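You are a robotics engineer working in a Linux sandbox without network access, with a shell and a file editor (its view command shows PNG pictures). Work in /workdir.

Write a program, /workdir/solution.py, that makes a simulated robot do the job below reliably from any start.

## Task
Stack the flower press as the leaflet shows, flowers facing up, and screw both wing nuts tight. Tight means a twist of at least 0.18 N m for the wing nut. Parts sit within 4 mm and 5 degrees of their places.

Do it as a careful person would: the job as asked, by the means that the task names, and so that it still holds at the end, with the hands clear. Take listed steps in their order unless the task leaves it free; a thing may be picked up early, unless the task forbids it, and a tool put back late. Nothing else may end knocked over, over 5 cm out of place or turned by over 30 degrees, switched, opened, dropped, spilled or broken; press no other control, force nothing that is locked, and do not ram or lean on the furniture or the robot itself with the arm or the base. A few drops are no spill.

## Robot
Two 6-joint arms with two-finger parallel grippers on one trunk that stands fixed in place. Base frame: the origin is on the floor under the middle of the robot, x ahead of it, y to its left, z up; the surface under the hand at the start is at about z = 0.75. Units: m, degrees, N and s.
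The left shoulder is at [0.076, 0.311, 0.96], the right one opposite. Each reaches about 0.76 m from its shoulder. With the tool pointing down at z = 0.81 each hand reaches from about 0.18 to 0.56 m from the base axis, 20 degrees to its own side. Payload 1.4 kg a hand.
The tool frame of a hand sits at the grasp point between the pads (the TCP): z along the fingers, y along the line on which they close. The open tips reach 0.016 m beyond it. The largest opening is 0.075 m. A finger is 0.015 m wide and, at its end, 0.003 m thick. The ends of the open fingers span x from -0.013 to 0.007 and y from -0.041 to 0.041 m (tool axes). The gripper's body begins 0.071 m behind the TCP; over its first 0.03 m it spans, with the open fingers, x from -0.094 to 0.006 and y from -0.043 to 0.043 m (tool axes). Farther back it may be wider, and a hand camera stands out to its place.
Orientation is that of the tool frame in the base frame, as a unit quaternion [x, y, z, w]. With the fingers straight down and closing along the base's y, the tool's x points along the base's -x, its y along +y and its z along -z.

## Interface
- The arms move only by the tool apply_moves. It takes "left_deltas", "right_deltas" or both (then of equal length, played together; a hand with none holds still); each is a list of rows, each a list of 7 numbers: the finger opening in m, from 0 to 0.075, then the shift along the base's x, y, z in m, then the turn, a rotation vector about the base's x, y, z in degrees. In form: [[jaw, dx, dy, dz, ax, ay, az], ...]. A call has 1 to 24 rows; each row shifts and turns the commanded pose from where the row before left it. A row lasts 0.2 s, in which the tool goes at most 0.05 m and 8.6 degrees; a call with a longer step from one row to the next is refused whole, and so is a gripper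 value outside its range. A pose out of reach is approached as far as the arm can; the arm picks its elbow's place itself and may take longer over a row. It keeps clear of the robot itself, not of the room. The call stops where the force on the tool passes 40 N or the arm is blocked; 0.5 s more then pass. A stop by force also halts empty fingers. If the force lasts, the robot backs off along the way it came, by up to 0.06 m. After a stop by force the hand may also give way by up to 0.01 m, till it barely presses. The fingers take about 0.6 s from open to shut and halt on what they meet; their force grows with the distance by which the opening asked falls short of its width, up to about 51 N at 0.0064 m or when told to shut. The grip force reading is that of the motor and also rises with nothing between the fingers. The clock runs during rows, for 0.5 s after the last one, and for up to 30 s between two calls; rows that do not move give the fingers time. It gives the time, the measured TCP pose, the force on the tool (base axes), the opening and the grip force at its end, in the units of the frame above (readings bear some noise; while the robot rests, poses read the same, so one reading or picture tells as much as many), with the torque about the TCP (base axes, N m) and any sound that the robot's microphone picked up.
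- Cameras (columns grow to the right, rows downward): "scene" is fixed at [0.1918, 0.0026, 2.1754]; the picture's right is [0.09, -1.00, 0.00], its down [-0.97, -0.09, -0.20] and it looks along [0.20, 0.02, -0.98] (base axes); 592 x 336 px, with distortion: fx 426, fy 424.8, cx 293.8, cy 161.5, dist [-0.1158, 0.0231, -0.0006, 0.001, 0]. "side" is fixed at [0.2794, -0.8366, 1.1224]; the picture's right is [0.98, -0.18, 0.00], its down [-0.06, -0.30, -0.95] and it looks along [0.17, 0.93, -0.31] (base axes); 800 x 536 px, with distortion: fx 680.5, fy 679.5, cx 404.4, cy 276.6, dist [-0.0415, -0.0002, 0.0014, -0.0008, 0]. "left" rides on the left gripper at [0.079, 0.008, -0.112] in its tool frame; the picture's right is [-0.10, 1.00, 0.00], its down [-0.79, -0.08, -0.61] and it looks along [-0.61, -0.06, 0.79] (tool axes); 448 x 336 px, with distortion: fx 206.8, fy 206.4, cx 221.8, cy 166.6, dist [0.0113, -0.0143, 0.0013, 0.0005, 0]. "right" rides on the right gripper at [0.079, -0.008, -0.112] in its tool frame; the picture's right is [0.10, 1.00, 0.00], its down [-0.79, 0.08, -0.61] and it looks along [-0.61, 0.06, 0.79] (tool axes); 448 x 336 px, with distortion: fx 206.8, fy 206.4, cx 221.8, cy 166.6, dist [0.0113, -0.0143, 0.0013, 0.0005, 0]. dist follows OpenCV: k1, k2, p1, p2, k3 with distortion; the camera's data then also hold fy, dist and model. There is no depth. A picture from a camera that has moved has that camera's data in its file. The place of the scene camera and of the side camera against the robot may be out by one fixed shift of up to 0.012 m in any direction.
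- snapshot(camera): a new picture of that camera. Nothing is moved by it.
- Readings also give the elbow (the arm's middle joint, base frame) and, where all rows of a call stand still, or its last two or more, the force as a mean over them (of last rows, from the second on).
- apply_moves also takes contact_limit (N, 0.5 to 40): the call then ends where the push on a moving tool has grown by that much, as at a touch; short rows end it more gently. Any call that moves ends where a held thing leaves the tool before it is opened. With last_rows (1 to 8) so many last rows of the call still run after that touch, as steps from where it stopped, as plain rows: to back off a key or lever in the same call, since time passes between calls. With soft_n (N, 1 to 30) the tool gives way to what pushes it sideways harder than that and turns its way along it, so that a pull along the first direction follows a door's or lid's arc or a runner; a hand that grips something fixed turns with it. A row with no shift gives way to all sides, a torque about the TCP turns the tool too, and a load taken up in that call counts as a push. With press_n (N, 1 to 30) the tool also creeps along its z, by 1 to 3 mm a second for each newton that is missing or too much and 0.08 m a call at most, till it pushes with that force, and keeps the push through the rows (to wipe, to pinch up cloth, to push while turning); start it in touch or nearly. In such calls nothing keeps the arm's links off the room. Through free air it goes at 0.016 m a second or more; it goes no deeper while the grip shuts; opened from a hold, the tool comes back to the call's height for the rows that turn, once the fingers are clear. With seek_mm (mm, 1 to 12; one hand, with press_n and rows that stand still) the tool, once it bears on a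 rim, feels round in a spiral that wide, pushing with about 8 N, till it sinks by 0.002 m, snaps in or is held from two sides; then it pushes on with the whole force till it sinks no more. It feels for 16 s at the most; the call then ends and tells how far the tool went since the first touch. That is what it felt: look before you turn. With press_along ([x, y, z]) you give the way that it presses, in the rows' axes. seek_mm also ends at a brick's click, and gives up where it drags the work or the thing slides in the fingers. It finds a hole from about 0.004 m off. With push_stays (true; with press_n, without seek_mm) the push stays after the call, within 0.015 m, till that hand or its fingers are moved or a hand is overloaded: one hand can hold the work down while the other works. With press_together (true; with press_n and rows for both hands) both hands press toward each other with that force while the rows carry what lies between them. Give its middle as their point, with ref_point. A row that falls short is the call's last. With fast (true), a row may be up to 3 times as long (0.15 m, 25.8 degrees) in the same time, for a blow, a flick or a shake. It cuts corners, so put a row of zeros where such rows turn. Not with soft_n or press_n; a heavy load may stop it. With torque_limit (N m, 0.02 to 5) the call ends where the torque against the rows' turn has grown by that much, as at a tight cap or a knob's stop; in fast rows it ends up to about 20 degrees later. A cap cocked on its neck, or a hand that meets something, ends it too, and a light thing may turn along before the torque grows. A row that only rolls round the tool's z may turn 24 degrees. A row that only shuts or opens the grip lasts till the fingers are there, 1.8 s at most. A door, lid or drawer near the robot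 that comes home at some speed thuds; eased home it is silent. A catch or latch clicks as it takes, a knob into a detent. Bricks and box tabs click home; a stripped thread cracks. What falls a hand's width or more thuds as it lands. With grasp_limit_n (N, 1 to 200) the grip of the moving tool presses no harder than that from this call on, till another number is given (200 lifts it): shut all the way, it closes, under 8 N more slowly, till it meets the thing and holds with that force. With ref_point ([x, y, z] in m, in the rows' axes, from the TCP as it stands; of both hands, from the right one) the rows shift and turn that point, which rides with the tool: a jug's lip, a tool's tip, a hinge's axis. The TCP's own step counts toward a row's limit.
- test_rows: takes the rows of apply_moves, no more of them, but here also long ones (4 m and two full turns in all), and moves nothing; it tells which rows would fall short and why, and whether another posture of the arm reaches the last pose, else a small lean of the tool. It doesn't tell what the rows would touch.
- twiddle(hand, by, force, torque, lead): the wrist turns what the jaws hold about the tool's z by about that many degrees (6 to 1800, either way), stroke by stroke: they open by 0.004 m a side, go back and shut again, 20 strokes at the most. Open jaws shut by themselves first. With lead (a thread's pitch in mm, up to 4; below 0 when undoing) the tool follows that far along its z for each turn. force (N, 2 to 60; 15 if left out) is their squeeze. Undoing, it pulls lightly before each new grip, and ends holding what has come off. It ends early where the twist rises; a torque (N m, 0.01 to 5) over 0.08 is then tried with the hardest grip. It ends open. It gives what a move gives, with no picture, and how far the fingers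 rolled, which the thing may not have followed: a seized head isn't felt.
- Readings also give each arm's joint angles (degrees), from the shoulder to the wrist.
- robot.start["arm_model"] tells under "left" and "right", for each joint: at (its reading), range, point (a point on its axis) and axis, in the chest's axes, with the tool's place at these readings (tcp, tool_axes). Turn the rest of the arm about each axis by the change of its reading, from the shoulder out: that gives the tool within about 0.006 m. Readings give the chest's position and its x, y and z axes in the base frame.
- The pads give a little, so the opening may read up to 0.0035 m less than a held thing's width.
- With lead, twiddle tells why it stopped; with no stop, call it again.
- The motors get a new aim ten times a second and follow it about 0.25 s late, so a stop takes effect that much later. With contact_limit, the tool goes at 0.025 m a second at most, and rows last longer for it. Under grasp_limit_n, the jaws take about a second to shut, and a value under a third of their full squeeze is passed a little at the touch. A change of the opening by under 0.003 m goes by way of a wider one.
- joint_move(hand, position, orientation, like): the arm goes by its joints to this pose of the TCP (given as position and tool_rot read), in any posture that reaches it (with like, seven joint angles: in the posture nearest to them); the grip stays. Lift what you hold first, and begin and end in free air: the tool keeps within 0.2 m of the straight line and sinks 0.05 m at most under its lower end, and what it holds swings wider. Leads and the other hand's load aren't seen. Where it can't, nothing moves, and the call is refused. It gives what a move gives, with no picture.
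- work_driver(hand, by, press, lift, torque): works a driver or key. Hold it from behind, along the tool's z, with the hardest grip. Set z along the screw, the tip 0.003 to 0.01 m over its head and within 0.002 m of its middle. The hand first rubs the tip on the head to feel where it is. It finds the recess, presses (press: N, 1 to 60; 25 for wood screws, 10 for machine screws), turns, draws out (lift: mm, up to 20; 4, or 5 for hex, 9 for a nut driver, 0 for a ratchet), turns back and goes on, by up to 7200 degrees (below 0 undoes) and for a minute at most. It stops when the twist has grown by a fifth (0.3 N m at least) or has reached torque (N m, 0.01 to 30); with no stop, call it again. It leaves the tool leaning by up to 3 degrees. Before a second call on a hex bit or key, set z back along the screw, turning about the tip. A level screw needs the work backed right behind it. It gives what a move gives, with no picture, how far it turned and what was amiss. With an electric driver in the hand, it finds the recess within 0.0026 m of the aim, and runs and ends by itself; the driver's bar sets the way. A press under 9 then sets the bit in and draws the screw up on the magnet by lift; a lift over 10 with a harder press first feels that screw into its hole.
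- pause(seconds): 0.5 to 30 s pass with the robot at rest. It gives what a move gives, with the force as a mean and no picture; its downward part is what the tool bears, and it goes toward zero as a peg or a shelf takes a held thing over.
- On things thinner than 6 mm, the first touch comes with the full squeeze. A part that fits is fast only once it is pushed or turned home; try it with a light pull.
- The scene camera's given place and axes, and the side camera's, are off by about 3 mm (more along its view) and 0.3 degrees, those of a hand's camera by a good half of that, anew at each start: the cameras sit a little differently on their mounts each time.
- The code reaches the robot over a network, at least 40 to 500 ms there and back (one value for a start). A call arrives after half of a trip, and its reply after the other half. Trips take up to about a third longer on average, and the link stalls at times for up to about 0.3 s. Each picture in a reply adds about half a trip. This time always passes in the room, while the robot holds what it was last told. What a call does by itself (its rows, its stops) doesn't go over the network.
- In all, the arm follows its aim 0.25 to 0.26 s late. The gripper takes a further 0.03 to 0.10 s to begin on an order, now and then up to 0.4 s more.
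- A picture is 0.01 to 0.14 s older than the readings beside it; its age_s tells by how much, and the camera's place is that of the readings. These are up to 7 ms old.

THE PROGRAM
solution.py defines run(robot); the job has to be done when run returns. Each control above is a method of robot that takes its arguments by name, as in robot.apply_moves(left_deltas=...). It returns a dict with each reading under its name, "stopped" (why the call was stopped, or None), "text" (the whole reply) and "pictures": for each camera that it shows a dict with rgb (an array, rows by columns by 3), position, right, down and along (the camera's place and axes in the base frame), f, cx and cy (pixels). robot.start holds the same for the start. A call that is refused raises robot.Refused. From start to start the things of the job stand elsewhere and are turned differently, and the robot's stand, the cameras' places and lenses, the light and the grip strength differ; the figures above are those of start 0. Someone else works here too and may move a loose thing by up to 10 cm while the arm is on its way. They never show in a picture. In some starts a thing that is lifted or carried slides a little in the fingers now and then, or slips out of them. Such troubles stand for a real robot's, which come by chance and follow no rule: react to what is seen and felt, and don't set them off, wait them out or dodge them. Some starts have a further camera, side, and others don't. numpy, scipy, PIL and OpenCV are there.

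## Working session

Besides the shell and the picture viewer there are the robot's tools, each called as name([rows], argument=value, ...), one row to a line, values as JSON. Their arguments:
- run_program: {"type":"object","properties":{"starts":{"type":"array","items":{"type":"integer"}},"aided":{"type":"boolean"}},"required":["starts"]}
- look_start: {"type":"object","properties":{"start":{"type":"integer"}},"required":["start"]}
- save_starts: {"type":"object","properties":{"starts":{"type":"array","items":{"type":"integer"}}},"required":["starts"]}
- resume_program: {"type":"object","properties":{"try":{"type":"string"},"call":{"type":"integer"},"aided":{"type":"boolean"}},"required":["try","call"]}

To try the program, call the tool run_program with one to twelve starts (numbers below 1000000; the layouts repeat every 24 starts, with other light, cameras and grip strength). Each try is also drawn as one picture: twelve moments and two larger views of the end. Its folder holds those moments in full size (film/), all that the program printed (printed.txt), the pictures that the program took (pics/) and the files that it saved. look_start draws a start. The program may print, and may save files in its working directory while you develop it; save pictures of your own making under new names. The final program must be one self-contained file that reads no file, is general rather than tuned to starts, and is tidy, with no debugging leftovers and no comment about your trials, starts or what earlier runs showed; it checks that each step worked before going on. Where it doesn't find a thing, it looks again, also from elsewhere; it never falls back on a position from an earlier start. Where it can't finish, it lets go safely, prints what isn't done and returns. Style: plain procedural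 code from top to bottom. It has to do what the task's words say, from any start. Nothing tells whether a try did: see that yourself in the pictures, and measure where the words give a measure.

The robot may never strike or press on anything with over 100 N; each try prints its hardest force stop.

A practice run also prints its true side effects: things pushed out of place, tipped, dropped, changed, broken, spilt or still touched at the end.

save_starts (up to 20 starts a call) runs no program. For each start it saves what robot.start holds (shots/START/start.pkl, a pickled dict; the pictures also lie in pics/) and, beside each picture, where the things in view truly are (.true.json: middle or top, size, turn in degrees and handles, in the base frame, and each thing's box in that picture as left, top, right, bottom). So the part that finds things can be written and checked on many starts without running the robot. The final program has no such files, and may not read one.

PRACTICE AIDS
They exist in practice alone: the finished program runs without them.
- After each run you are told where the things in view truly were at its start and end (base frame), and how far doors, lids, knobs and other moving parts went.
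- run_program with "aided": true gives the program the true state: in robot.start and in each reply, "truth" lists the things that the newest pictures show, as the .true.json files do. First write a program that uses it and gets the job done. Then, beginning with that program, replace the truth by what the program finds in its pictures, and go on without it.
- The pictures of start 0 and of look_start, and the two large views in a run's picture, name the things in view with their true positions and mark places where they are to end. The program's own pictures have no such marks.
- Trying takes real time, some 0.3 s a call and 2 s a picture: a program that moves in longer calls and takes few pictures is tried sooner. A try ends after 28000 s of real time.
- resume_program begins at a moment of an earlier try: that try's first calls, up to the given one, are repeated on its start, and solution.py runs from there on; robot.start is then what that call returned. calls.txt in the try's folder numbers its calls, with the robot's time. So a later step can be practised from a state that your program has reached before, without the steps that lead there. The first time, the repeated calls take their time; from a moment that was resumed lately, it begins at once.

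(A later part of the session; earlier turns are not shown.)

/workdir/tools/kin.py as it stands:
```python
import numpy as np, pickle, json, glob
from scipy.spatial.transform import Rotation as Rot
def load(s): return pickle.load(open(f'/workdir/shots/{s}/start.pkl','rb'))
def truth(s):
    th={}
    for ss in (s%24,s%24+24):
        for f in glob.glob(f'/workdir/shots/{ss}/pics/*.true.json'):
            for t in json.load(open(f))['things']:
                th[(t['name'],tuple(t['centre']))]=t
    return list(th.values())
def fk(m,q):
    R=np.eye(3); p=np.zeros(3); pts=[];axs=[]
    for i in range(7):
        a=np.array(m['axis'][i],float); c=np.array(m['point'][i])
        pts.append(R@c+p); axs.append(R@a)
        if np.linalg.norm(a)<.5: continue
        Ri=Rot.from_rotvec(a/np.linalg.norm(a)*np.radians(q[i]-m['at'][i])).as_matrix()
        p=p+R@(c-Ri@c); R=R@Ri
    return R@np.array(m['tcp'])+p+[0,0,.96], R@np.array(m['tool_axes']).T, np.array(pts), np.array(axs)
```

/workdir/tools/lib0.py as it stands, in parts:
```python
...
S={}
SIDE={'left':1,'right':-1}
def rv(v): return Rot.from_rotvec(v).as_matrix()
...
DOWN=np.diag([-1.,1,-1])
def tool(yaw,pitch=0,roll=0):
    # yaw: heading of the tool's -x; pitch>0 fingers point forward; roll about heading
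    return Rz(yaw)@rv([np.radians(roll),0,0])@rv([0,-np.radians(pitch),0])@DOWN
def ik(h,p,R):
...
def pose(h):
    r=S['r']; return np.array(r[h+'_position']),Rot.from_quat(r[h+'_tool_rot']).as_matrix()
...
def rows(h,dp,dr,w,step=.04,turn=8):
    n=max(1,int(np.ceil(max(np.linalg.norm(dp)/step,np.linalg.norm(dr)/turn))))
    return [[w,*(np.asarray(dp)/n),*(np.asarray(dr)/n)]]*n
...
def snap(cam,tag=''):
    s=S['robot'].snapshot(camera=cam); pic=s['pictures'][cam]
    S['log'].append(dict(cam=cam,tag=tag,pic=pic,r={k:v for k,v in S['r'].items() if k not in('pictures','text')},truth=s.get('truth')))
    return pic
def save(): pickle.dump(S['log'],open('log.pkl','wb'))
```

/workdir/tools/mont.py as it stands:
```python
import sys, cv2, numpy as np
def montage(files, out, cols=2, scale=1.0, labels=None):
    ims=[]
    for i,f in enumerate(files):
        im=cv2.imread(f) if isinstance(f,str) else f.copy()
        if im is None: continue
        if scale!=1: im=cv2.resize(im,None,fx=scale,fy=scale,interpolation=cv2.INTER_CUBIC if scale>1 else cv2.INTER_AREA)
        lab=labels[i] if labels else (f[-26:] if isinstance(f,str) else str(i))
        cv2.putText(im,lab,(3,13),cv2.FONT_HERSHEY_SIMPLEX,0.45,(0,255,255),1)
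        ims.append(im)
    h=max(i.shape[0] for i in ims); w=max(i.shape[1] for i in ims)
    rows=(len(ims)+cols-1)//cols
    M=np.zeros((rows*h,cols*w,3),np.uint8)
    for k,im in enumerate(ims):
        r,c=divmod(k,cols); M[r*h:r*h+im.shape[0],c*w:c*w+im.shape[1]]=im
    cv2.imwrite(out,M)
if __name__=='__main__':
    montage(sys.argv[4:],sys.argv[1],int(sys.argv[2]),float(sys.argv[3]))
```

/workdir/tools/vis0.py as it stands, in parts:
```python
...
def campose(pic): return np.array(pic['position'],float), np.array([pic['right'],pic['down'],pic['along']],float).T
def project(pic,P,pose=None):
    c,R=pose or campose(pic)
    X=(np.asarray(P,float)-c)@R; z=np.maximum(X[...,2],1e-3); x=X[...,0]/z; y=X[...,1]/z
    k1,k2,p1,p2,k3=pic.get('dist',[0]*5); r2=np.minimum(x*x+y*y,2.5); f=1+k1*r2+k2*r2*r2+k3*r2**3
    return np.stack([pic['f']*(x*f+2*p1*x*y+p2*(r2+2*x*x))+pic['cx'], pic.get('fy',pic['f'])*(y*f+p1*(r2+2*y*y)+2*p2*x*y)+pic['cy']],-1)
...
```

```bash
cd /workdir; cat > tools/cal1.py <<'EOF'
import sys,warnings; sys.path.insert(0,'/workdir/tools'); warnings.simplefilter('ignore')
from kin import *; from fit0 import *
np.set_printoptions(precision=1,suppress=True,linewidth=170)
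run=sys.argv[1]; s=int(run.split('start')[1].strip('/'))
res,T,polys=pickle.load(open(run+'/fits.pkl','rb')); d=load(s); J=[0,1,3,4,5,6]
for h in('left','right'):
    E=[r for r in res if r['e']['cam']==h and r['sd'][3:].max()<.004]; m=d['arm_model'][h]
    def pred(r,x):
        e=r['e']; q=np.array(e['r'][h+'_joint angles']); p,R,pts,ax=fk(m,q)
        pts=pts+[0,0,.96]
        mids=[(pts[1]+pts[3])/2,(pts[3]+pts[4])/2,(pts[5]+p)/2]; ms=[1.2,1.,1.0]
        tau=np.zeros(7)
        for j,k0 in((1,0),(3,1),(4,2),(5,2),(6,2)):
            for k in range(k0,3): tau[j]+=np.cross(mids[k]-pts[j],[0,0,-9.8*ms[k]])@ax[j]
        q2=q.copy(); q2[J]+=x[:6]+x[18:24]*tau[J]*.1
        p2,R2,_,_=fk(m,q2); c,Rc=campose(e['pic'])
        c=R.T@(c-p)+x[6:9]*1e-3; Rc=Rot.from_rotvec(x[9:12],degrees=True).as_matrix()@R.T@Rc
        B=Rot.from_rotvec(x[15:18],degrees=True).as_matrix(); o=np.array([.06,.3 if h=='left' else -.3,.92])
        return B@(p2+R2@c-o)+o+x[12:15]*1e-3,B@R2@Rc
    def resid(x):
        o=[]
        for r in E:
            c,R=pred(r,x); dR=r['pose'][1]@R.T; t=c+R[:,2]*.16
            o.append(np.r_[(r['pose'][0]+dR@(t-c)-t)*1000,Rot.from_matrix(dR).as_rotvec(degrees=True)*5])
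        return np.array(o)
    for name,sd in (('joints+tool',[5]*6+[10]*3+[.3]*3+[1e-3]*12),('joints+tool6',[5]*6+[10]*3+[5]*3+[1e-3]*12),('+base shift',[5]*6+[2]*3+[.3]*3+[20]*3+[1e-3]*9),('+grav',[5]*6+[2]*3+[.3]*3+[20]*3+[1e-3]*3+[3]*6),('all',[5]*6+[10]*3+[1]*3+[20]*3+[3]*3+[3]*6)):
        sd=np.array(sd); r=least_squares(lambda x:np.r_[resid(x*sd).ravel(),x*.7],np.zeros(24),loss='soft_l1'); x=r.x*sd
        o=resid(x); print(h,name,'med',np.round(np.median(np.abs(o),0),2).tolist(),'cost %.0f'%r.cost,'\n   ',x[:6],x[6:9],x[9:12],x[12:15],x[15:18],x[18:])
    for r,oo in zip(E,o): print(np.array(r['e']['r'][h+'_joint angles'])[J],oo[:3],np.round(oo[3:]/5,2).tolist(),r['e']['r'][h+'_wrist_force'])
EOF
time python3 tools/cal1.py runs/004_start10
```

```text
left joints+tool med [1.06, 2.12, 0.59, 0.45, 0.69, 0.55] cost 262 
    [  0.1  -3.8   9.4 -11.5  -0.6   1.4] [  0.3   1.9 -16.2] [-0.1 -0.1  0. ] [-0.  0.  0.] [ 0. -0. -0.] [ 0.  0.  0. -0.  0. -0.]
left joints+tool6 med [1.06, 2.11, 0.59, 0.46, 0.71, 0.54] cost 262 
    [  0.1  -3.8   9.4 -11.5  -0.6   2.7] [  0.    4.6 -16.2] [-0.1 -0.1  1.3] [-0.  0.  0.] [ 0. -0. -0.] [-0.  0.  0. -0.  0.  0.]
left +base shift med [0.53, 0.8, 0.27, 0.54, 0.64, 0.53] cost 142 
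    [-0.2  0.1 -1.4 -4.7 -0.6  1. ] [-2.3  1.4  0.3] [-0.1  0.  -0.1] [-28.2   1.7  -1.9] [ 0. -0.  0.] [ 0.  0.  0.  0. -0.  0.]
left +grav med [0.56, 0.58, 0.29, 0.49, 0.49, 0.53] cost 137 
    [-0.2 -1.2 -1.6 -4.5 -0.5  1.1] [-2.5  1.4  1. ] [-0.1  0.1 -0.1] [-26.7   1.8  -4. ] [ 0. -0.  0.] [0.  0.8 1.5 2.4 0.2 0.1]
left all med [0.42, 0.66, 0.36, 0.27, 0.39, 0.54] cost 125 
    [-0.1  0.9 -1.9 -4.5 -0.6  1.1] [-2.6  1.6  1.6] [-0.1  0.2 -0. ] [-27.3   2.1  -2.7] [-0.1 -1.5  0. ] [-0.   0.5  1.1  2.8  3.9  0. ]
[ 6.9 26.2 86.5 68.  89.5  6.5] [ 1.6  1.  -0.5] [-0.03, -0.02, -0.01] [-1.4, 0.2, -0.2]
[ 6.7 41.  78.  60.6 89.6  6.7] [-0.3 -0.9  0.2] [-0.04, 0.06, -0.12] [-0.4, 0.1, -0.3]
[ 10.6  40.   81.4  58.6  90.  -33.9] [-0.   0.6 -0.2] [-0.24, -0.17, 0.26] [1.3, -0.7, -0.3]
[ 13.5  33.3  91.5  55.1  89.8 -76.6] [-0.1 -0.  -0.2] [-0.53, -0.17, 0.13] [2.7, -0.3, -0.5]
[ 11.3  39.   81.2  59.4  90.3 -34. ] [-0.3 -1.3 -0.2] [-0.26, -0.22, -0.09] [-2.5, 0.7, -0.2]
[ 6.4 41.3 78.2 60.6 89.9  6.2] [ 0.1 -0.8  0.1] [0.02, 0.05, -0.16] [0.3, -0.3, 0.7]
[ 2.5 38.3 84.2 58.  89.8 47.8] [ 0.1 -0.4 -0.4] [0.0, 0.01, -0.15] [2.0, -0.6, 0.3]
[ 0.9 31.4 94.3 54.4 90.2 90.6] [-0.7 -0.6 -0.5] [0.06, -0.02, -0.16] [2.0, 0.4, -0.2]
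[ 0.9 47.3 71.4 60.6 90.2 91.1] [-1.6 -0.5  0.1] [0.05, -0.28, -0.21] [-2.2, -0.1, 0.5]
[ 5.5 62.3 44.2 73.5 90.2  6.3] [-3.4  0.9  0.6] [0.19, 0.3, 0.35] [0.2, 0.3, 0.2]
[ 5.9 48.2 68.6 39.9 92.1  5.3] [-0.8  0.7  1. ] [0.19, 0.13, 0.43] [-9.1, 1.8, -1.4]
[ 21.9  37.3  78.5  70.8 109.1  22.5] [ 1.2  0.2 -0.1] [-0.43, -0.14, -0.06] [2.0, -0.2, -0.9]
[-8.1 29.1 92.4 60.6 70.7 -8.2] [ 0.5 -0.2 -0.4] [0.34, 0.06, -0.03] [-1.1, -0.5, -0.9]
[  8.2  23.4 111.8  45.1  89.2   8. ] [-0.9  0.1  0.6] [0.03, 0.17, 0.06] [0.4, 0.5, 0.7]
[ 17.4  15.4 106.4  58.4  89.8  17.4] [ 1.2  0.4 -0.1] [-0.12, 0.03, 0.04] [0.5, -0.1, -0.4]
[27.7 38.6 79.5 61.6 90.  27.7] [1.2 0.5 0.2] [-0.01, 0.05, 0.16] [-1.5, 0.3, -0.5]
[30.  63.5 37.8 81.6 90.5 29.9] [15.6 -7.7 17.7] [-1.86, -3.02, 0.13] [9.3, -5.5, 0.7]
[39.2 65.5 28.5 83.5 88.9 -0.2] [-2.2  4.5 -2.4] [0.07, -0.09, 0.07] [3.1, -2.5, 0.0]
[ 37.3  55.2  54.   73.   89.9 -53. ] [-4.8  4.7 -5.4] [0.89, 1.3, -0.14] [2.0, -1.4, -1.8]
[23.5 51.2 56.3 73.6 91.6 53.1] [-0.4 -0.8  0.5] [-0.1, 0.1, -0.26] [4.5, -1.2, 0.8]
[29.4 47.8 64.5 47.9 93.1  9.6] [ 2.5 -0.3 -2. ] [-0.04, -0.33, 0.11] [0.9, -1.3, 0.7]
[ 6.7 40.9 78.8 60.1 89.9  6.5] [ 0.3  0.2 -0.1] [0.05, -0.01, -0.01] [1.9, 0.3, 0.3]
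[ 6.4 45.  70.2 64.2 90.   6.3] [ 0.1 -1.   0.4] [0.03, 0.06, -0.07] [-1.2, -0.1, -0.5]
[ 6.5 42.8 77.5 61.  89.9  6.5] [-0.1  0.1  0.2] [0.03, 0.05, -0.02] [1.9, -0.1, -0.9]
[ 3.9 40.7 78.5 60.5 89.9  4.1] [ 0.3 -0.3  0.3] [0.05, 0.16, -0.01] [1.7, 0.1, 0.3]
[ 6.5 40.8 78.4 60.5 89.9  6.1] [0.2 1.  0.4] [-0.01, 0.07, 0.08] [0.4, 0.7, -0.3]
[ 9.1 41.4 77.  61.1 89.9  9.1] [0.2 1.  0.3] [-0.0, -0.03, 0.11] [-2.1, 0.8, -0.6]
[ 6.8 41.3 78.3 60.5 90.   6.9] [-0.1 -0.9  0. ] [-0.05, -0.03, -0.1] [1.0, -0.2, -0.2]
right joints+tool med [0.98, 1.43, 0.58, 0.97, 0.71, 0.49] cost 121 
    [ 0.1  1.5 -2.1  2.3  0.8 -2.2] [-1.4  4.2 -1.3] [ 0.2  0.1 -0. ] [0. 0. 0.] [ 0. -0.  0.] [ 0. -0. -0.  0. -0.  0.]
right joints+tool6 med [0.96, 1.43, 0.58, 0.97, 0.7, 0.49] cost 121 
    [ 0.1  1.5 -2.1  2.3  0.8 -0.5] [-1.6  0.6 -1.3] [ 0.2  0.1 -1.7] [0. 0. 0.] [ 0. -0. -0.] [ 0. -0. -0.  0. -0.  0.]
right +base shift med [0.35, 0.82, 0.54, 1.01, 0.62, 0.51] cost 82 
    [-0.4 -0.1  0.6  1.4  0.9 -2.7] [ 1.3  2.1 -3. ] [ 0.1 -0.1 -0.1] [ 8.9  8.  -1.6] [-0. -0. -0.] [ 0.  0.  0.  0. -0.  0.]
right +grav med [0.31, 0.7, 0.3, 0.87, 0.56, 0.53] cost 77 
    [-0.5 -1.6  1.3  1.8  0.9 -2.8] [ 1.2  1.9 -3.1] [ 0.1 -0.1 -0.1] [10.2  9.  -5.4] [ 0. -0. -0.] [ 0.   1.1 -1.4  5.5 -2.1  0.2]
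right all med [0.48, 0.63, 0.36, 0.57, 0.55, 0.48] cost 71 
    [-0.3 -0.3  1.2  1.4  1.  -2.6] [ 1.1  2.  -4.3] [ 0.2  0.  -0.1] [10.2  8.2 -5.3] [ 0.3 -0.9 -0.1] [-0.   1.  -1.   4.9 -0.7  0.2]
[ 7.1 26.2 85.8 67.4 89.7  7. ] [-0.  -0.1  0.2] [-0.2, -0.16, -0.21] [-0.1, -0.7, -0.7]
[ 7.1 40.4 79.1 60.7 89.9  7. ] [-0.3  0.6  0.4] [0.06, 0.02, 0.08] [-1.4, -0.2, 0.1]
[ 10.6  40.4  81.2  59.   90.2 -34. ] [-0.5 -0.8  0.6] [-0.18, -0.04, -0.26] [1.8, 0.8, 0.3]
[ 13.1  33.4  90.9  55.8  89.7 -76.8] [-0.8 -0.3 -0.2] [-0.1, 0.27, -0.11] [1.8, 0.0, -0.7]
[ 11.4  38.7  81.9  58.6  90.1 -34.2] [-0.9  1.5  0.9] [-0.12, -0.11, 0.01] [-1.3, -0.2, -0.1]
[ 6.6 41.7 77.6 61.1 90.1  6.3] [ 0.   0.8 -0.1] [0.11, 0.04, 0.15] [1.2, 0.3, 0.3]
[ 22.3  37.5  79.4  70.5 108.5  23.3] [0.3 0.4 0.5] [-0.34, 0.17, -0.35] [-0.2, -0.1, -0.1]
[-8.6 29.2 92.1 61.1 70.8 -8.9] [1.  0.6 0.1] [-0.29, -0.19, 0.07] [-0.1, -0.3, -0.2]
[  8.2  23.7 112.4  44.4  89.3   8. ] [-0.6 -0.1  1. ] [-0.31, 0.34, -0.26] [1.2, 1.1, -0.9]
[ 17.5  15.8 105.4  59.1  89.9  17.4] [ 0.5 -0.2 -1.1] [-0.04, -0.05, -0.1] [-0.6, -0.3, -0.5]
[27.7 39.  78.9 61.2 90.2 27.6] [ 0.3 -0.4 -0.2] [0.0, -0.26, -0.06] [-2.2, -1.1, -0.6]
[29.7 59.1 44.1 77.6 90.1 30. ] [-0.2 -1.2  0. ] [0.08, -0.11, 0.0] [-6.1, -3.5, -1.4]
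[39.9 67.9 25.3 79.5 90.   0.2] [-5.3 -4.7 -4.6] [0.2, -0.06, -0.02] [-6.6, -5.8, -2.1]
[ 38.9  52.3  57.5  74.3  95.2 -51.1] [6.5 7.1 9. ] [1.67, -1.43, 0.07] [4.4, 3.4, 0.8]
[22.5 47.6 65.7 67.5 90.2 52. ] [-0.9 -0.3 -0.7] [-0.02, 0.01, 0.2] [1.6, 0.8, 0.2]
[29.6 48.4 62.4 49.5 92.8 10. ] [ 0.6 -0.8 -0.4] [0.08, 0.09, 0.21] [1.3, 0.0, 0.0]
[ 6.7 41.1 78.5 59.7 89.9  6.2] [ 0.3 -0.1  0.1] [-0.01, -0.01, 0.01] [2.7, 0.9, 0.4]
[ 6.3 45.3 70.6 64.1 89.8  6. ] [0.5 0.9 0.4] [0.12, 0.02, 0.13] [-3.2, -1.5, -0.5]
[ 6.5 42.3 77.5 61.2 89.9  6.4] [-0.1 -0.  -0.2] [0.07, 0.12, 0.0] [2.2, 0.2, 0.1]
[ 4.1 40.5 79.2 60.1 90.1  4.3] [ 0.   0.6 -0.6] [0.22, 0.29, 0.14] [3.3, -0.6, 0.1]
[ 6.5 40.6 78.6 60.2 90.1  6.5] [ 0.2 -0.9 -0.1] [0.09, 0.01, -0.09] [-2.3, -0.4, -0.5]
[ 9.2 41.7 77.2 60.6 90.1  9. ] [ 0.6 -0.7 -0.3] [0.14, -0.16, -0.01] [-1.9, -0.6, -0.3]
[ 6.7 41.8 78.1 60.7 90.1  7.1] [-0.2  0.8 -0.3] [0.07, 0.09, 0.11] [1.3, 0.8, -0.3]
real	2m22.970s
user	2m22.845s
sys	0m0.176s
```

```bash
cd /workdir; cat > tools/geo.py <<'EOF'
import sys,warnings; sys.path.insert(0,'/workdir/tools'); warnings.simplefilter('ignore')
from kin import *; from fit0 import *; from mont import montage
res,T,polys=pickle.load(open('runs/004_start10/fits.pkl','rb')); TT=truth(10)
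def rectify(r,c,u,v,su,sv,mm=.00025,grid=.005):
    a=np.arange(-su/2,su/2,mm); b=np.arange(-sv/2,sv/2,mm)
    P=np.array(c)+a[None,:,None]*u+b[::-1,None,None]*v
    uv=project(r['e']['pic'],P,r['pose']).astype(np.float32)
    im=cv2.remap(r['e']['pic']['rgb'][...,::-1].copy(),uv[...,0],uv[...,1],cv2.INTER_CUBIC)
    for x in np.arange(-20,21)*grid:
        for y in np.arange(-20,21)*grid:
            cv2.circle(im,(int(round((x+su/2)/mm)),int(round((sv/2-y)/mm))),1,(0,255,0) if x==0 or y==0 else (255,0,0),-1)
    return im
def ax(t):
    a=np.radians(t['yaw']); return np.array([np.cos(a),np.sin(a),0]),np.array([-np.sin(a),np.cos(a),0])
def best(c,n=1,hand=None):
    o=[]
    for r in res:
        uv=project(r['e']['pic'],np.array(c),r['pose'])
        if 25<uv[0]<420 and 22<uv[1]<125 and r['rms']<.33: o.append((np.linalg.norm(r['pose'][0]-c),r))
    return [r for d,r in sorted(o,key=lambda x:x[0])[:n]]
ims=[];lab=[]
for t in TT:
    u,v=ax(t); c=np.array(t['centre']); c[2]=t['foot_top_z'][1]
    if t['name'] in('corrugated spacer','press board','blue flower blotter') and c[0]<.5:
        for k in(-1,1):
            for r in best(c+k*.085*u)[:1]: ims.append(rectify(r,c+k*.085*u,u,v,.07,.07)); lab.append(t['name'])
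    if t['name'] in('washer','wing nut'):
        if t['name']=='wing nut': c[2]=.758
        for r in best(c,2): ims.append(rectify(r,c,u,v,.07,.07)); lab.append(t['name'])
    if t['name']=='press base':
        for k in(-1,1):
            cc=c+k*.085*u; cc[2]=.775
            for r in best(cc,2):
                w=cc-r['pose'][0]; w=np.cross(w,[0,0,1]); w/=np.linalg.norm(w)
                ims.append(rectify(r,cc,w,np.array([0,0,1.]),.07,.07)); lab.append('bolt z.775')
montage(ims,'view/a.png',6,labels=lab)
EOF
python3 tools/geo.py
```

```text
(no output)
```

View /workdir/view/a.png

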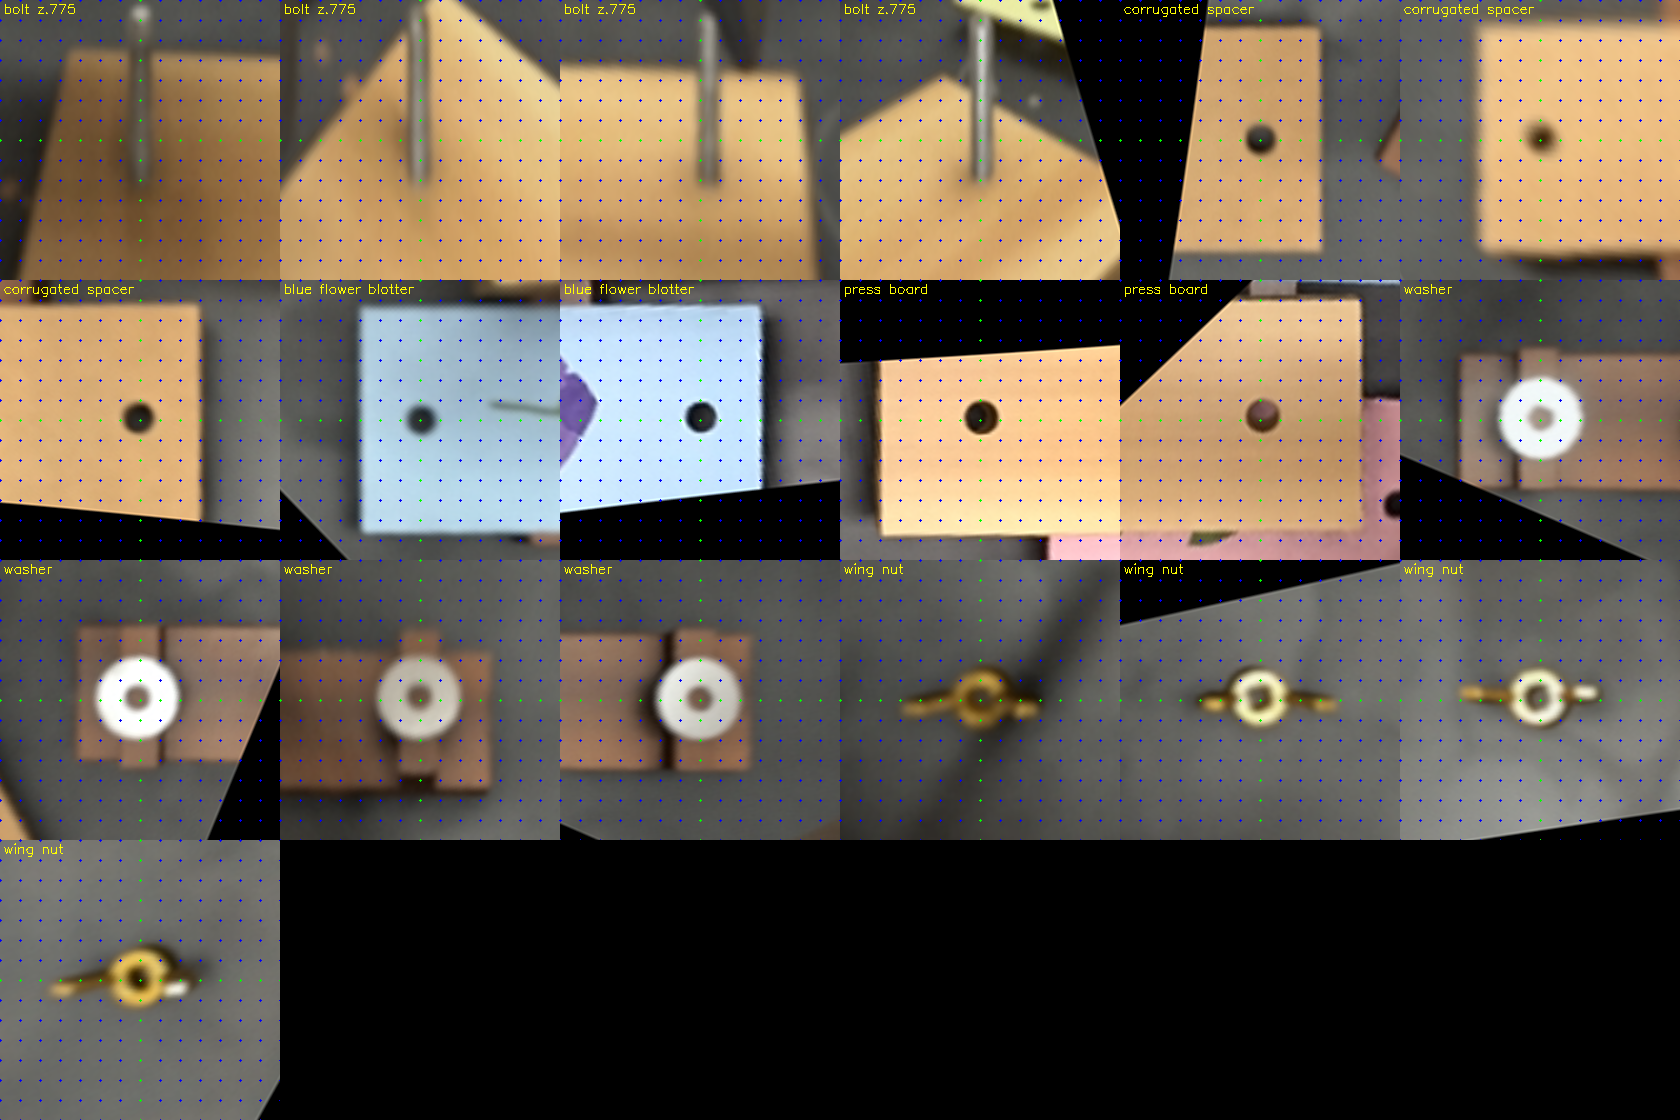

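```bash
cd /workdir; cat > tools/lib1.py <<'EOF'
import numpy as np, pickle, os
from scipy.spatial.transform import Rotation as Rot
from lib0 import rv,Rz,tool,ik,SIDE,S,pose,show,rows,snap,save,DOWN
def fk(h,q):
    s=SIDE[h]; q=np.radians(q)
    R=rv([0,0,-s*q[0]]); p=np.array([.06,.3*s,.96])+R@[.02,0,0]
    R=R@rv([0,q[1],0]); p=p+R@[0,0,.264]
    R=R@rv([0,q[3],0]); p=p+R@[-.06,0,.245]
    R=R@rv([0,q[4],0]); p=p+R@[0,0,.074]
    R=R@rv([-s*(q[5]-np.pi/2),0,0])@rv([0,0,-s*q[6]])
    return p+R@[.044,0,.1663],R
CAL={}
def true_of(h,p,R):
    q,_=ik(h,p,R); dq,sh=CAL[h]; p0,R0=fk(h,q); p1,R1=fk(h,q+dq); D=R1@R0.T
    return p1+D@(p-p0)+sh,D@R
def read_of(h,p,R):
    dq,sh=CAL[h]; q,m=ik(h,p-sh,R); 
    if m<0: print('!! out of reach',h,p,m)
    return fk(h,q-dq)
def begin(robot):
    S['robot']=robot; S['r']=robot.start; S['log']=[]; S['w']={h:robot.start[h+'_width'] for h in SIDE}; S['cmd']={h:pose(h) for h in SIDE}
    S['w']={h:min(.075,w) for h,w in S['w'].items()}
def where(h): return true_of(h,*pose(h))
def play(h,rs,**k):
    for i in range(0,len(rs),24):
        S['r']=S['robot'].apply_moves(**{h+'_deltas':[[float(x) for x in r] for r in rs[i:i+24]]},**k)
        if S['r']['stopped']: break
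    p,R=S['cmd'][h]
    for r in rs: p=p+r[1:4]; R=rv(np.radians(r[4:]))@R
    S['cmd'][h]=pose(h) if S['r']['stopped'] or 'press_n' in k else (p,R)
    return S['r']['stopped']
def go(h,p,R=None,w=None,step=.04,turn=8,settle=0,**k):
    p0,R0=S['cmd'][h]
    if R is None: R=true_of(h,p0,R0)[1]
    p,R=read_of(h,np.array(p,float),R)
    if w is not None: S['w'][h]=w
    dr=Rot.from_matrix(R@R0.T).as_rotvec(degrees=True)
    return play(h,rows(h,p-p0,dr,S['w'][h],step,turn)+[[S['w'][h],0,0,0,0,0,0]]*settle,**k)
def shift(h,d,dr=(0,0,0),w=None,step=.04,settle=0,**k):
    if w is not None: S['w'][h]=w
    return play(h,rows(h,d,dr,S['w'][h],step)+[[S['w'][h],0,0,0,0,0,0]]*settle,**k)
def grip(h,w,**k): S['w'][h]=w; return play(h,[[w,0,0,0,0,0,0]],**k)
def tell(tag,h):
    r=S['r']; p,R=where(h); print(tag,'t',r['t'],np.round(p,4),'err',np.round((pose(h)[0]-S['cmd'][h][0])*1000,1),'F',r[h+'_wrist_force'],'M',r[h+'_moment'],'w',r[h+'_width'],r[h+'_gripper_force'],r['stopped'],[l for l in r['text'].split('\n') if 'sound' in l or 'heard' in l])
def things(*names,cam='side'):
    snap(cam)
    T=S['log'][-1]['truth']; o=[t for t in T if any(n in t['name'] for n in names)]
    print('   ',[(t['name'],t['centre'],t['yaw'],t['tilt']) for t in o]); return o
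CAL10={'left':(np.array([-.2,.1,0,-1.4,-4.7,-.6,1.]),np.array([-.0262,.0017,-.0019])),'right':(np.array([-.4,-.1,0,.6,1.4,.9,-2.7]),np.array([.0079,.008,-.0006]))}
EOF
cat > solution.py <<'EOF'
import sys; sys.path.insert(0,'/workdir/tools')
from lib1 import *
def run(robot):
    begin(robot); CAL.update(CAL10); h='left'
    go(h,[.45,.25,.86],tool(0)); tell('a',h)
    go(h,[.45,.05,.86],tool(0)); tell('far',h)
    for k in range(6):
        S['r']=robot.pause(seconds=.5); tell('  pause',h)
    go(h,[.45,.25,.86],tool(0)); tell('a',h)
    for k in range(3):
        S['r']=robot.pause(seconds=.5); tell('  pause',h)
    R=tool(-5,25)
    go(h,[.59,.25,.85],R,w=.04); tell('above',h); snap(h)
    go(h,[.603,.252,.79],R,step=.02,settle=1); tell('at bolt',h); snap(h); things('base')
    grip(h,0); tell('grip',h); snap(h); things('base')
    go(h,[.57,.252,.79],R,step=.01,settle=1); tell('pull',h); things('base')
    go(h,[.50,.252,.79],R,step=.01,settle=1); tell('pull',h); things('base')
    go(h,[.50,.252,.82],R,step=.01,settle=1); tell('lift',h); things('base')
    go(h,[.50,.252,.79],R,step=.01,settle=1); tell('down',h); things('base')
    grip(h,.04); go(h,[.48,.252,.86],R)
    R=tool(0)
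    go(h,[.31,.35,.86],R,w=0); go(h,[.31,.35,.7705],R,step=.02); tell('by rest',h); snap(h)
    go(h,[.37,.352,.7705],R,step=.005,contact_limit=12); tell('push rest',h); things('rest','spacer')
    go(h,[.3,.352,.86],R)
    save()
EOF
```

```text
(no output)
```

run_program(starts=[10], aided=true)

```text
start 10: the program ran to its end; ended at 44 s after 36 calls; force stops 0; side effects: none; picture: runs/005_start10/film.png
truly, at the start (base frame, m): press base middle [0.6, 0.167, 0.778], turned -95.0 degrees; corrugated spacer middle [0.376, 0.398, 0.763], turned -87.0 degrees; pink flower blotter middle [0.461, -0.094, 0.763], turned -88.0 degrees; corrugated spacer middle [0.462, 0.403, 0.763], turned -87.0 degrees; yellow flower blotter middle [0.635, -0.087, 0.763], turned -88.0 degrees; corrugated spacer middle [0.549, 0.408, 0.763], turned -87.0 degrees; blue flower blotter middle [0.374, -0.097, 0.763], turned -88.0 degrees; corrugated spacer middle [0.636, 0.413, 0.763], turned -87.0 degrees; press board middle [0.44, -0.132, 0.77], turned 94.0 degrees; washer middle [0.38, 0.257, 0.764], turned -116.0 degrees; washer middle [0.357, 0.21, 0.764], turned -116.0 degrees; wing nut middle [0.417, 0.052, 0.758], turned 34.0 degrees; wing nut middle [0.476, 0.09, 0.758], turned 167.0 degrees; washer rest middle [0.369, 0.233, 0.756], turned -116.0 degrees; drying rest middle [0.506, 0.405, 0.756], turned -87.0 degrees; drying rest middle [0.505, -0.092, 0.756], turned -88.0 degrees
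truly, at the end (base frame, m): press base middle [0.499, 0.179, 0.778], turned -95.0 degrees; corrugated spacer middle [0.398, 0.398, 0.763], turned -86.0 degrees; pink flower blotter middle [0.461, -0.094, 0.763], turned -88.0 degrees; corrugated spacer middle [0.462, 0.403, 0.763], turned -87.0 degrees; yellow flower blotter middle [0.635, -0.087, 0.763], turned -88.0 degrees; corrugated spacer middle [0.549, 0.408, 0.763], turned -87.0 degrees; blue flower blotter middle [0.374, -0.097, 0.763], turned -88.0 degrees; corrugated spacer middle [0.636, 0.413, 0.763], turned -87.0 degrees; press board middle [0.44, -0.132, 0.77], turned 94.0 degrees; washer middle [0.38, 0.257, 0.764], turned -116.0 degrees; washer middle [0.357, 0.21, 0.764], turned -116.0 degrees; wing nut middle [0.417, 0.052, 0.758], turned 34.0 degrees; wing nut middle [0.432, 0.097, 0.758], turned 115.0 degrees; washer rest middle [0.369, 0.233, 0.756], turned -116.0 degrees; drying rest middle [0.506, 0.405, 0.756], turned -87.0 degrees; drying rest middle [0.505, -0.092, 0.756], turned -88.0 degrees
 9.8 [0.4403 0.0643 0.8582] err [-3.8 10.7  0.5] F [4.8, -2.7, 1.0] M [0.03, 0.05, -0.04] w 0.0749 0.0 None []
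  pause t 11.0 [0.4403 0.0643 0.8582] err [-3.8 10.7  0.5] F [3.9, -2.0, 0.5] M [0.05, 0.05, 0.01] w 0.0749 0.1 None []
a t 12.8 [0.4485 0.2613 0.8594] err [-1.9 10.7 -1.3] F [-2.2, -0.3, -1.0] M [-0.01, -0.1, 0.02] w 0.0749 0.1 None []
  pause t 14.1 [0.4442 0.2613 0.8552] err [-6.1 10.7 -4.9] F [-6.0, 0.8, -1.3] M [0.01, -0.08, 0.01] w 0.0749 0.1 None []
  pause t 15.3 [0.4469 0.2609 0.8568] err [-3.5 10.3 -3.5] F [-5.2, -0.1, -1.0] M [-0.04, -0.08, 0.05] w 0.0749 0.0 None []
  pause t 16.6 [0.4471 0.2609 0.8569] err [-3.3 10.3 -3.4] F [-4.7, 0.1, -1.0] M [-0.05, -0.07, 0.04] w 0.0749 0.0 None []
above t 18.4 [0.5869 0.2595 0.854 ] err [-3.2  9.1  4. ] F [-10.8, 1.3, -1.1] M [0.02, -0.07, -0.02] w 0.04 0.1 None []
at bolt t 20.6 [0.5999 0.2617 0.7925] err [-3.2  9.3  2.4] F [-2.3, -0.1, -0.1] M [0.0, 0.0, 0.01] w 0.04 0.1 None []
    [('press base', [0.6, 0.167, 0.778], -95.0, 0)]
grip t 22.7 [0.6013 0.2609 0.7925] err [-1.8  8.4  2.3] F [0.4, -0.2, 1.5] M [0.18, 0.02, -0.03] w 0.0048 57.7 None []
    [('press base', [0.601, 0.173, 0.778], -95.0, 0)]
pull t 25.3 [0.5765 0.262  0.7924] err [6.6 9.4 1.4] F [3.2, -1.2, 0.5] M [0.06, 0.05, 0.0] w 0.0048 58.3 None []
    [('press base', [0.579, 0.175, 0.779], -95.0, 2)]
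pull t 28.3 [0.5055 0.2652 0.7913] err [ 5.5 12.3  0.5] F [2.8, 0.9, -0.3] M [0.12, 0.05, 0.02] w 0.0048 58.2 None []
    [('press base', [0.509, 0.18, 0.779], -95.0, 2)]
lift t 30.3 [0.4892 0.2663 0.806 ] err [-11.3  13.6 -12.9] F [0.4, 0.0, -3.1] M [0.13, -0.01, -0.04] w 0.0048 57.8 None []
    [('press base', [0.492, 0.182, 0.791], -94.0, 2)]
down t 32.3 [0.4963 0.2648 0.7913] err [-3.8 12.   1.3] F [-0.6, 0.7, 0.5] M [-0.13, -0.01, -0.01] w 0.0049 58.2 None []
    [('press base', [0.499, 0.179, 0.778], -95.0, 0)]
by rest t 38.6 [0.3085 0.3617 0.7728] err [-1.4 10.6  2.1] F [-0.3, 0.0, 1.0] M [-0.03, 0.09, 0.03] w 0.0002 44.0 None []
push rest t 42.4 [0.364  0.3645 0.7731] err [-5.8 11.5  2.7] F [-1.9, 0.1, 2.0] M [-0.02, -0.01, -0.02] w 0.0002 44.1 None []
    [('corrugated spacer', [0.398, 0.398, 0.764], -86.0, 0), ('corrugated spacer', [0.462, 0.403, 0.763], -87.0, 0), ('corrugated spacer', [0.549, 0.408, 0.763], -87.0, 0), ('corrugated spacer', [0.636, 0.413, 0.763], -87.0, 0), ('washer rest', [0.369, 0.233, 0.756], -116.0, 0), ('drying rest', [0.506, 0.405, 0.756], -87.0, 0), ('drying rest', [0.505, -0.092, 0.756], -88.0, 0)]
```

```bash
cd /workdir; head -12 runs/005_start10/printed.txt | cut -c1-200; cat > tools/last.sh <<'EOF'
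ls -d /workdir/runs/* | sort | tail -${1:-1}
EOF
python3 tools/mont.py view/a.png 4 1 $(ls runs/005_start10/pics/*left.png | tail -4)
```

```text
a t 1.7 [0.4512 0.2503 0.8648] err [1.3 0.2 4.6] F [-4.7, 1.0, -1.0] M [-0.05, 0.0, 0.03] w 0.0749 0.0 None []
!! out of reach left [0.45 0.05 0.86] -0.007951159197885915
far t 3.5 [0.4395 0.0647 0.8581] err [-4.6 11.1  0.5] F [-2.2, 0.9, 0.7] M [0.01, 0.03, -0.06] w 0.0749 0.1 None []
  pause t 4.7 [0.4422 0.0634 0.86  ] err [-1.9  9.8  2.1] F [5.5, -3.1, 1.2] M [0.03, 0.08, -0.04] w 0.0749 0.0 None []
  pause t 6.0 [0.4405 0.0642 0.8583] err [-3.6 10.6  0.6] F [5.3, -2.4, 0.9] M [0.09, 0.07, -0.03] w 0.0749 0.0 None []
  pause t 7.2 [0.4404 0.0642 0.8583] err [-3.7 10.6  0.6] F [4.8, -3.0, 2.0] M [0.05, 0.06, -0.02] w 0.0749 0.0 None []
  pause t 8.5 [0.4404 0.0643 0.8582] err [-3.7 10.7  0.5] F [4.9, -2.9, 0.4] M [0.02, 0.06, -0.02] w 0.0749 0.1 None []
  pause t 9.8 [0.4403 0.0643 0.8582] err [-3.8 10.7  0.5] F [4.8, -2.7, 1.0] M [0.03, 0.05, -0.04] w 0.0749 0.0 None []
  pause t 11.0 [0.4403 0.0643 0.8582] err [-3.8 10.7  0.5] F [3.9, -2.0, 0.5] M [0.05, 0.05, 0.01] w 0.0749 0.1 None []
a t 12.8 [0.4485 0.2613 0.8594] err [-1.9 10.7 -1.3] F [-2.2, -0.3, -1.0] M [-0.01, -0.1, 0.02] w 0.0749 0.1 None []
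  pause t 14.1 [0.4442 0.2613 0.8552] err [-6.1 10.7 -4.9] F [-6.0, 0.8, -1.3] M [0.01, -0.08, 0.01] w 0.0749 0.1 None []
  pause t 15.3 [0.4469 0.2609 0.8568] err [-3.5 10.3 -3.5] F [-5.2, -0.1, -1.0] M [-0.04, -0.08, 0.05] w 0.0749 0.0 None []
```

View /workdir/view/a.png

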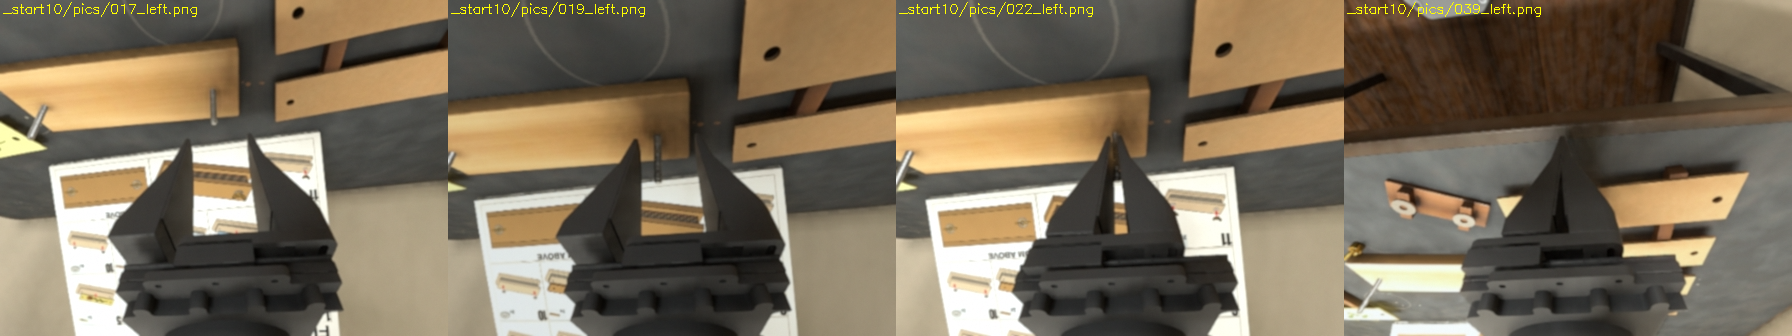

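```bash
cd /workdir; cat >> tools/lib1.py <<'EOF'
def ease(n):
    t=np.arange(1,n+1)/n; return t**3*(10-15*t+6*t*t)
def rvec(R): return Rot.from_matrix(R).as_rotvec(degrees=True)
def heading(R): return np.degrees(np.arctan2(-R[0,1],R[1,1]))
def move(h,p,R=None,w=None,speed=.2,nmin=4,settle=0,yawrate=40,**k):
    p0,R0=true_of(h,*S['cmd'][h]); p=np.array(p,float)
    if R is None: R=R0
    if w is not None: S['w'][h]=w
    dy=(heading(R)-heading(R0)+180)%360-180
    want=SIDE[h]*(ik(h,p,R)[0][6]-ik(h,p0,R0)[0][6])
    if abs(dy-want)>180: dy+=360*np.sign(want)
    rest=rvec(Rz(-dy)@R@R0.T); ang=abs(dy)+np.linalg.norm(rest)
    n=max(nmin,int(np.ceil(max(np.linalg.norm(p-p0)/speed,ang/yawrate)*1.9/.2)))
    last=read_of(h,p0,R0); rs=[]
    for t in ease(n):
        cur=read_of(h,p0+(p-p0)*t,Rz(dy*t)@rv(np.radians(rest)*t)@R0)
        rs.append([S['w'][h],*(cur[0]-last[0]),*rvec(cur[1]@last[1].T)]); last=cur
    return play(h,rs+[[S['w'][h],0,0,0,0,0,0]]*settle,**k)
def trim(h,p,R,tol=.0007,n=4):
    for i in range(n):
        p1,R1=where(h); d=np.array(p)-p1; r=rvec(R@R1.T)
        if np.linalg.norm(d)<tol and np.linalg.norm(r)<.3: break
        play(h,[[S['w'][h],*(d*.8/2),*(r*.8/2)]]*2+[[S['w'][h],0,0,0,0,0,0]])
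EOF
cat > solution.py <<'EOF'
import sys; sys.path.insert(0,'/workdir/tools')
from lib1 import *
def run(robot):
    begin(robot); CAL.update(CAL10); h='left'
    # far spacer: friction drag with closed fingers
    R=tool(90+8,0,0); R=rv(np.radians(40)*np.array([np.sin(np.radians(11)),-np.cos(np.radians(11)),0]))@R
    print(ik(h,[.63,.413,.8],R))
    move(h,[.45,.40,.88],tool(93)); tell('a',h)
    S['r']=robot.pause(seconds=.5); tell('  pause',h)
    move(h,[.62,.412,.81],R,w=0); tell('above',h); S['r']=robot.pause(seconds=.5); tell('  pause',h); snap(h); things('spacer')
    move(h,[.62,.412,.775],R,speed=.05); tell('touch',h); snap(h)
    move(h,[.62,.412,.765],R,speed=.05); tell('press',h); snap(h)
    move(h,[.595,.411,.765],R,speed=.05); tell('drag',h); snap(h); things('spacer','drying')
    move(h,[.58,.411,.82],R)
    # near spacer
    R=tool(93-180+0,0); c=np.array([.376,.398,.765]); x=R[:,0]
    move(h,[.42,.40,.88],tool(0),w=.07)
    move(h,c+x*.02+[0,0,.07],R); tell('over',h); snap(h)
    p=c+x*.02+[0,0,.007]
    move(h,p+[0,0,.015],R,speed=.1); trim(h,p+[0,0,.015],R); tell('over',h); snap(h)
    move(h,p,R,speed=.1); trim(h,p,R); tell('at',h); snap(h)
    grip(h,0); tell('grip',h); snap(h)
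    move(h,p+[0,0,.07],R); tell('lift',h); snap(h); things('spacer')
    # base by hand: too far, so only look at hovering over it with pitch
    move(h,[.5,.24,.85],tool(-95)); tell('hover',h); snap(h)
    move(h,p+[0,0,.07],R); move(h,p+[0,0,.001],R,speed=.1); grip(h,.07); move(h,p+[0,0,.09],R); things('spacer')
    # nut onto the near bolt after pulling the base in
    R=tool(-5,25)
    move(h,[.58,.252,.85],R,w=.04); move(h,[.607,.252,.79],R,speed=.1); trim(h,[.607,.252,.79],R)
    grip(h,0); move(h,[.607,.252,.82],R); tell('lifted',h); things('base')
    R2=tool(55,25); move(h,[.46,.25,.82],R2); tell('moved',h); things('base')
    move(h,[.46,.25,.79],R2,speed=.1); grip(h,.04); move(h,[.45,.24,.87],R2); b=things('base')[0]
    n=[t for t in things('nut') if t['centre'][0]<.44][0]
    R=tool(n['yaw']); c=np.array(n['centre']); c[2]=.7675
    move(h,c+[0,0,.06],R,w=.03); snap(h); move(h,c+[0,0,.012],R,speed=.1); trim(h,c+[0,0,.012],R); snap(h); move(h,c,R,speed=.1); trim(h,c,R); snap(h)
    grip(h,0); tell('nut',h); snap(h); move(h,c+[0,0,.08],R); snap(h); things('nut'); tell('nut up',h)
    u=np.array([np.cos(np.radians(b['yaw'])),np.sin(np.radians(b['yaw'])),0]); B=min([np.array(b['centre'])+k*.085*u for k in(1,-1)],key=lambda p:p[0]); B[2]=.805+.016
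    R=tool(70); move(h,B+[0,0,.01],R); trim(h,B+[0,0,.004],R); tell('over bolt',h); snap(h); things('nut','base'); print(B)
    save()
EOF
```

```text
(no output)
```

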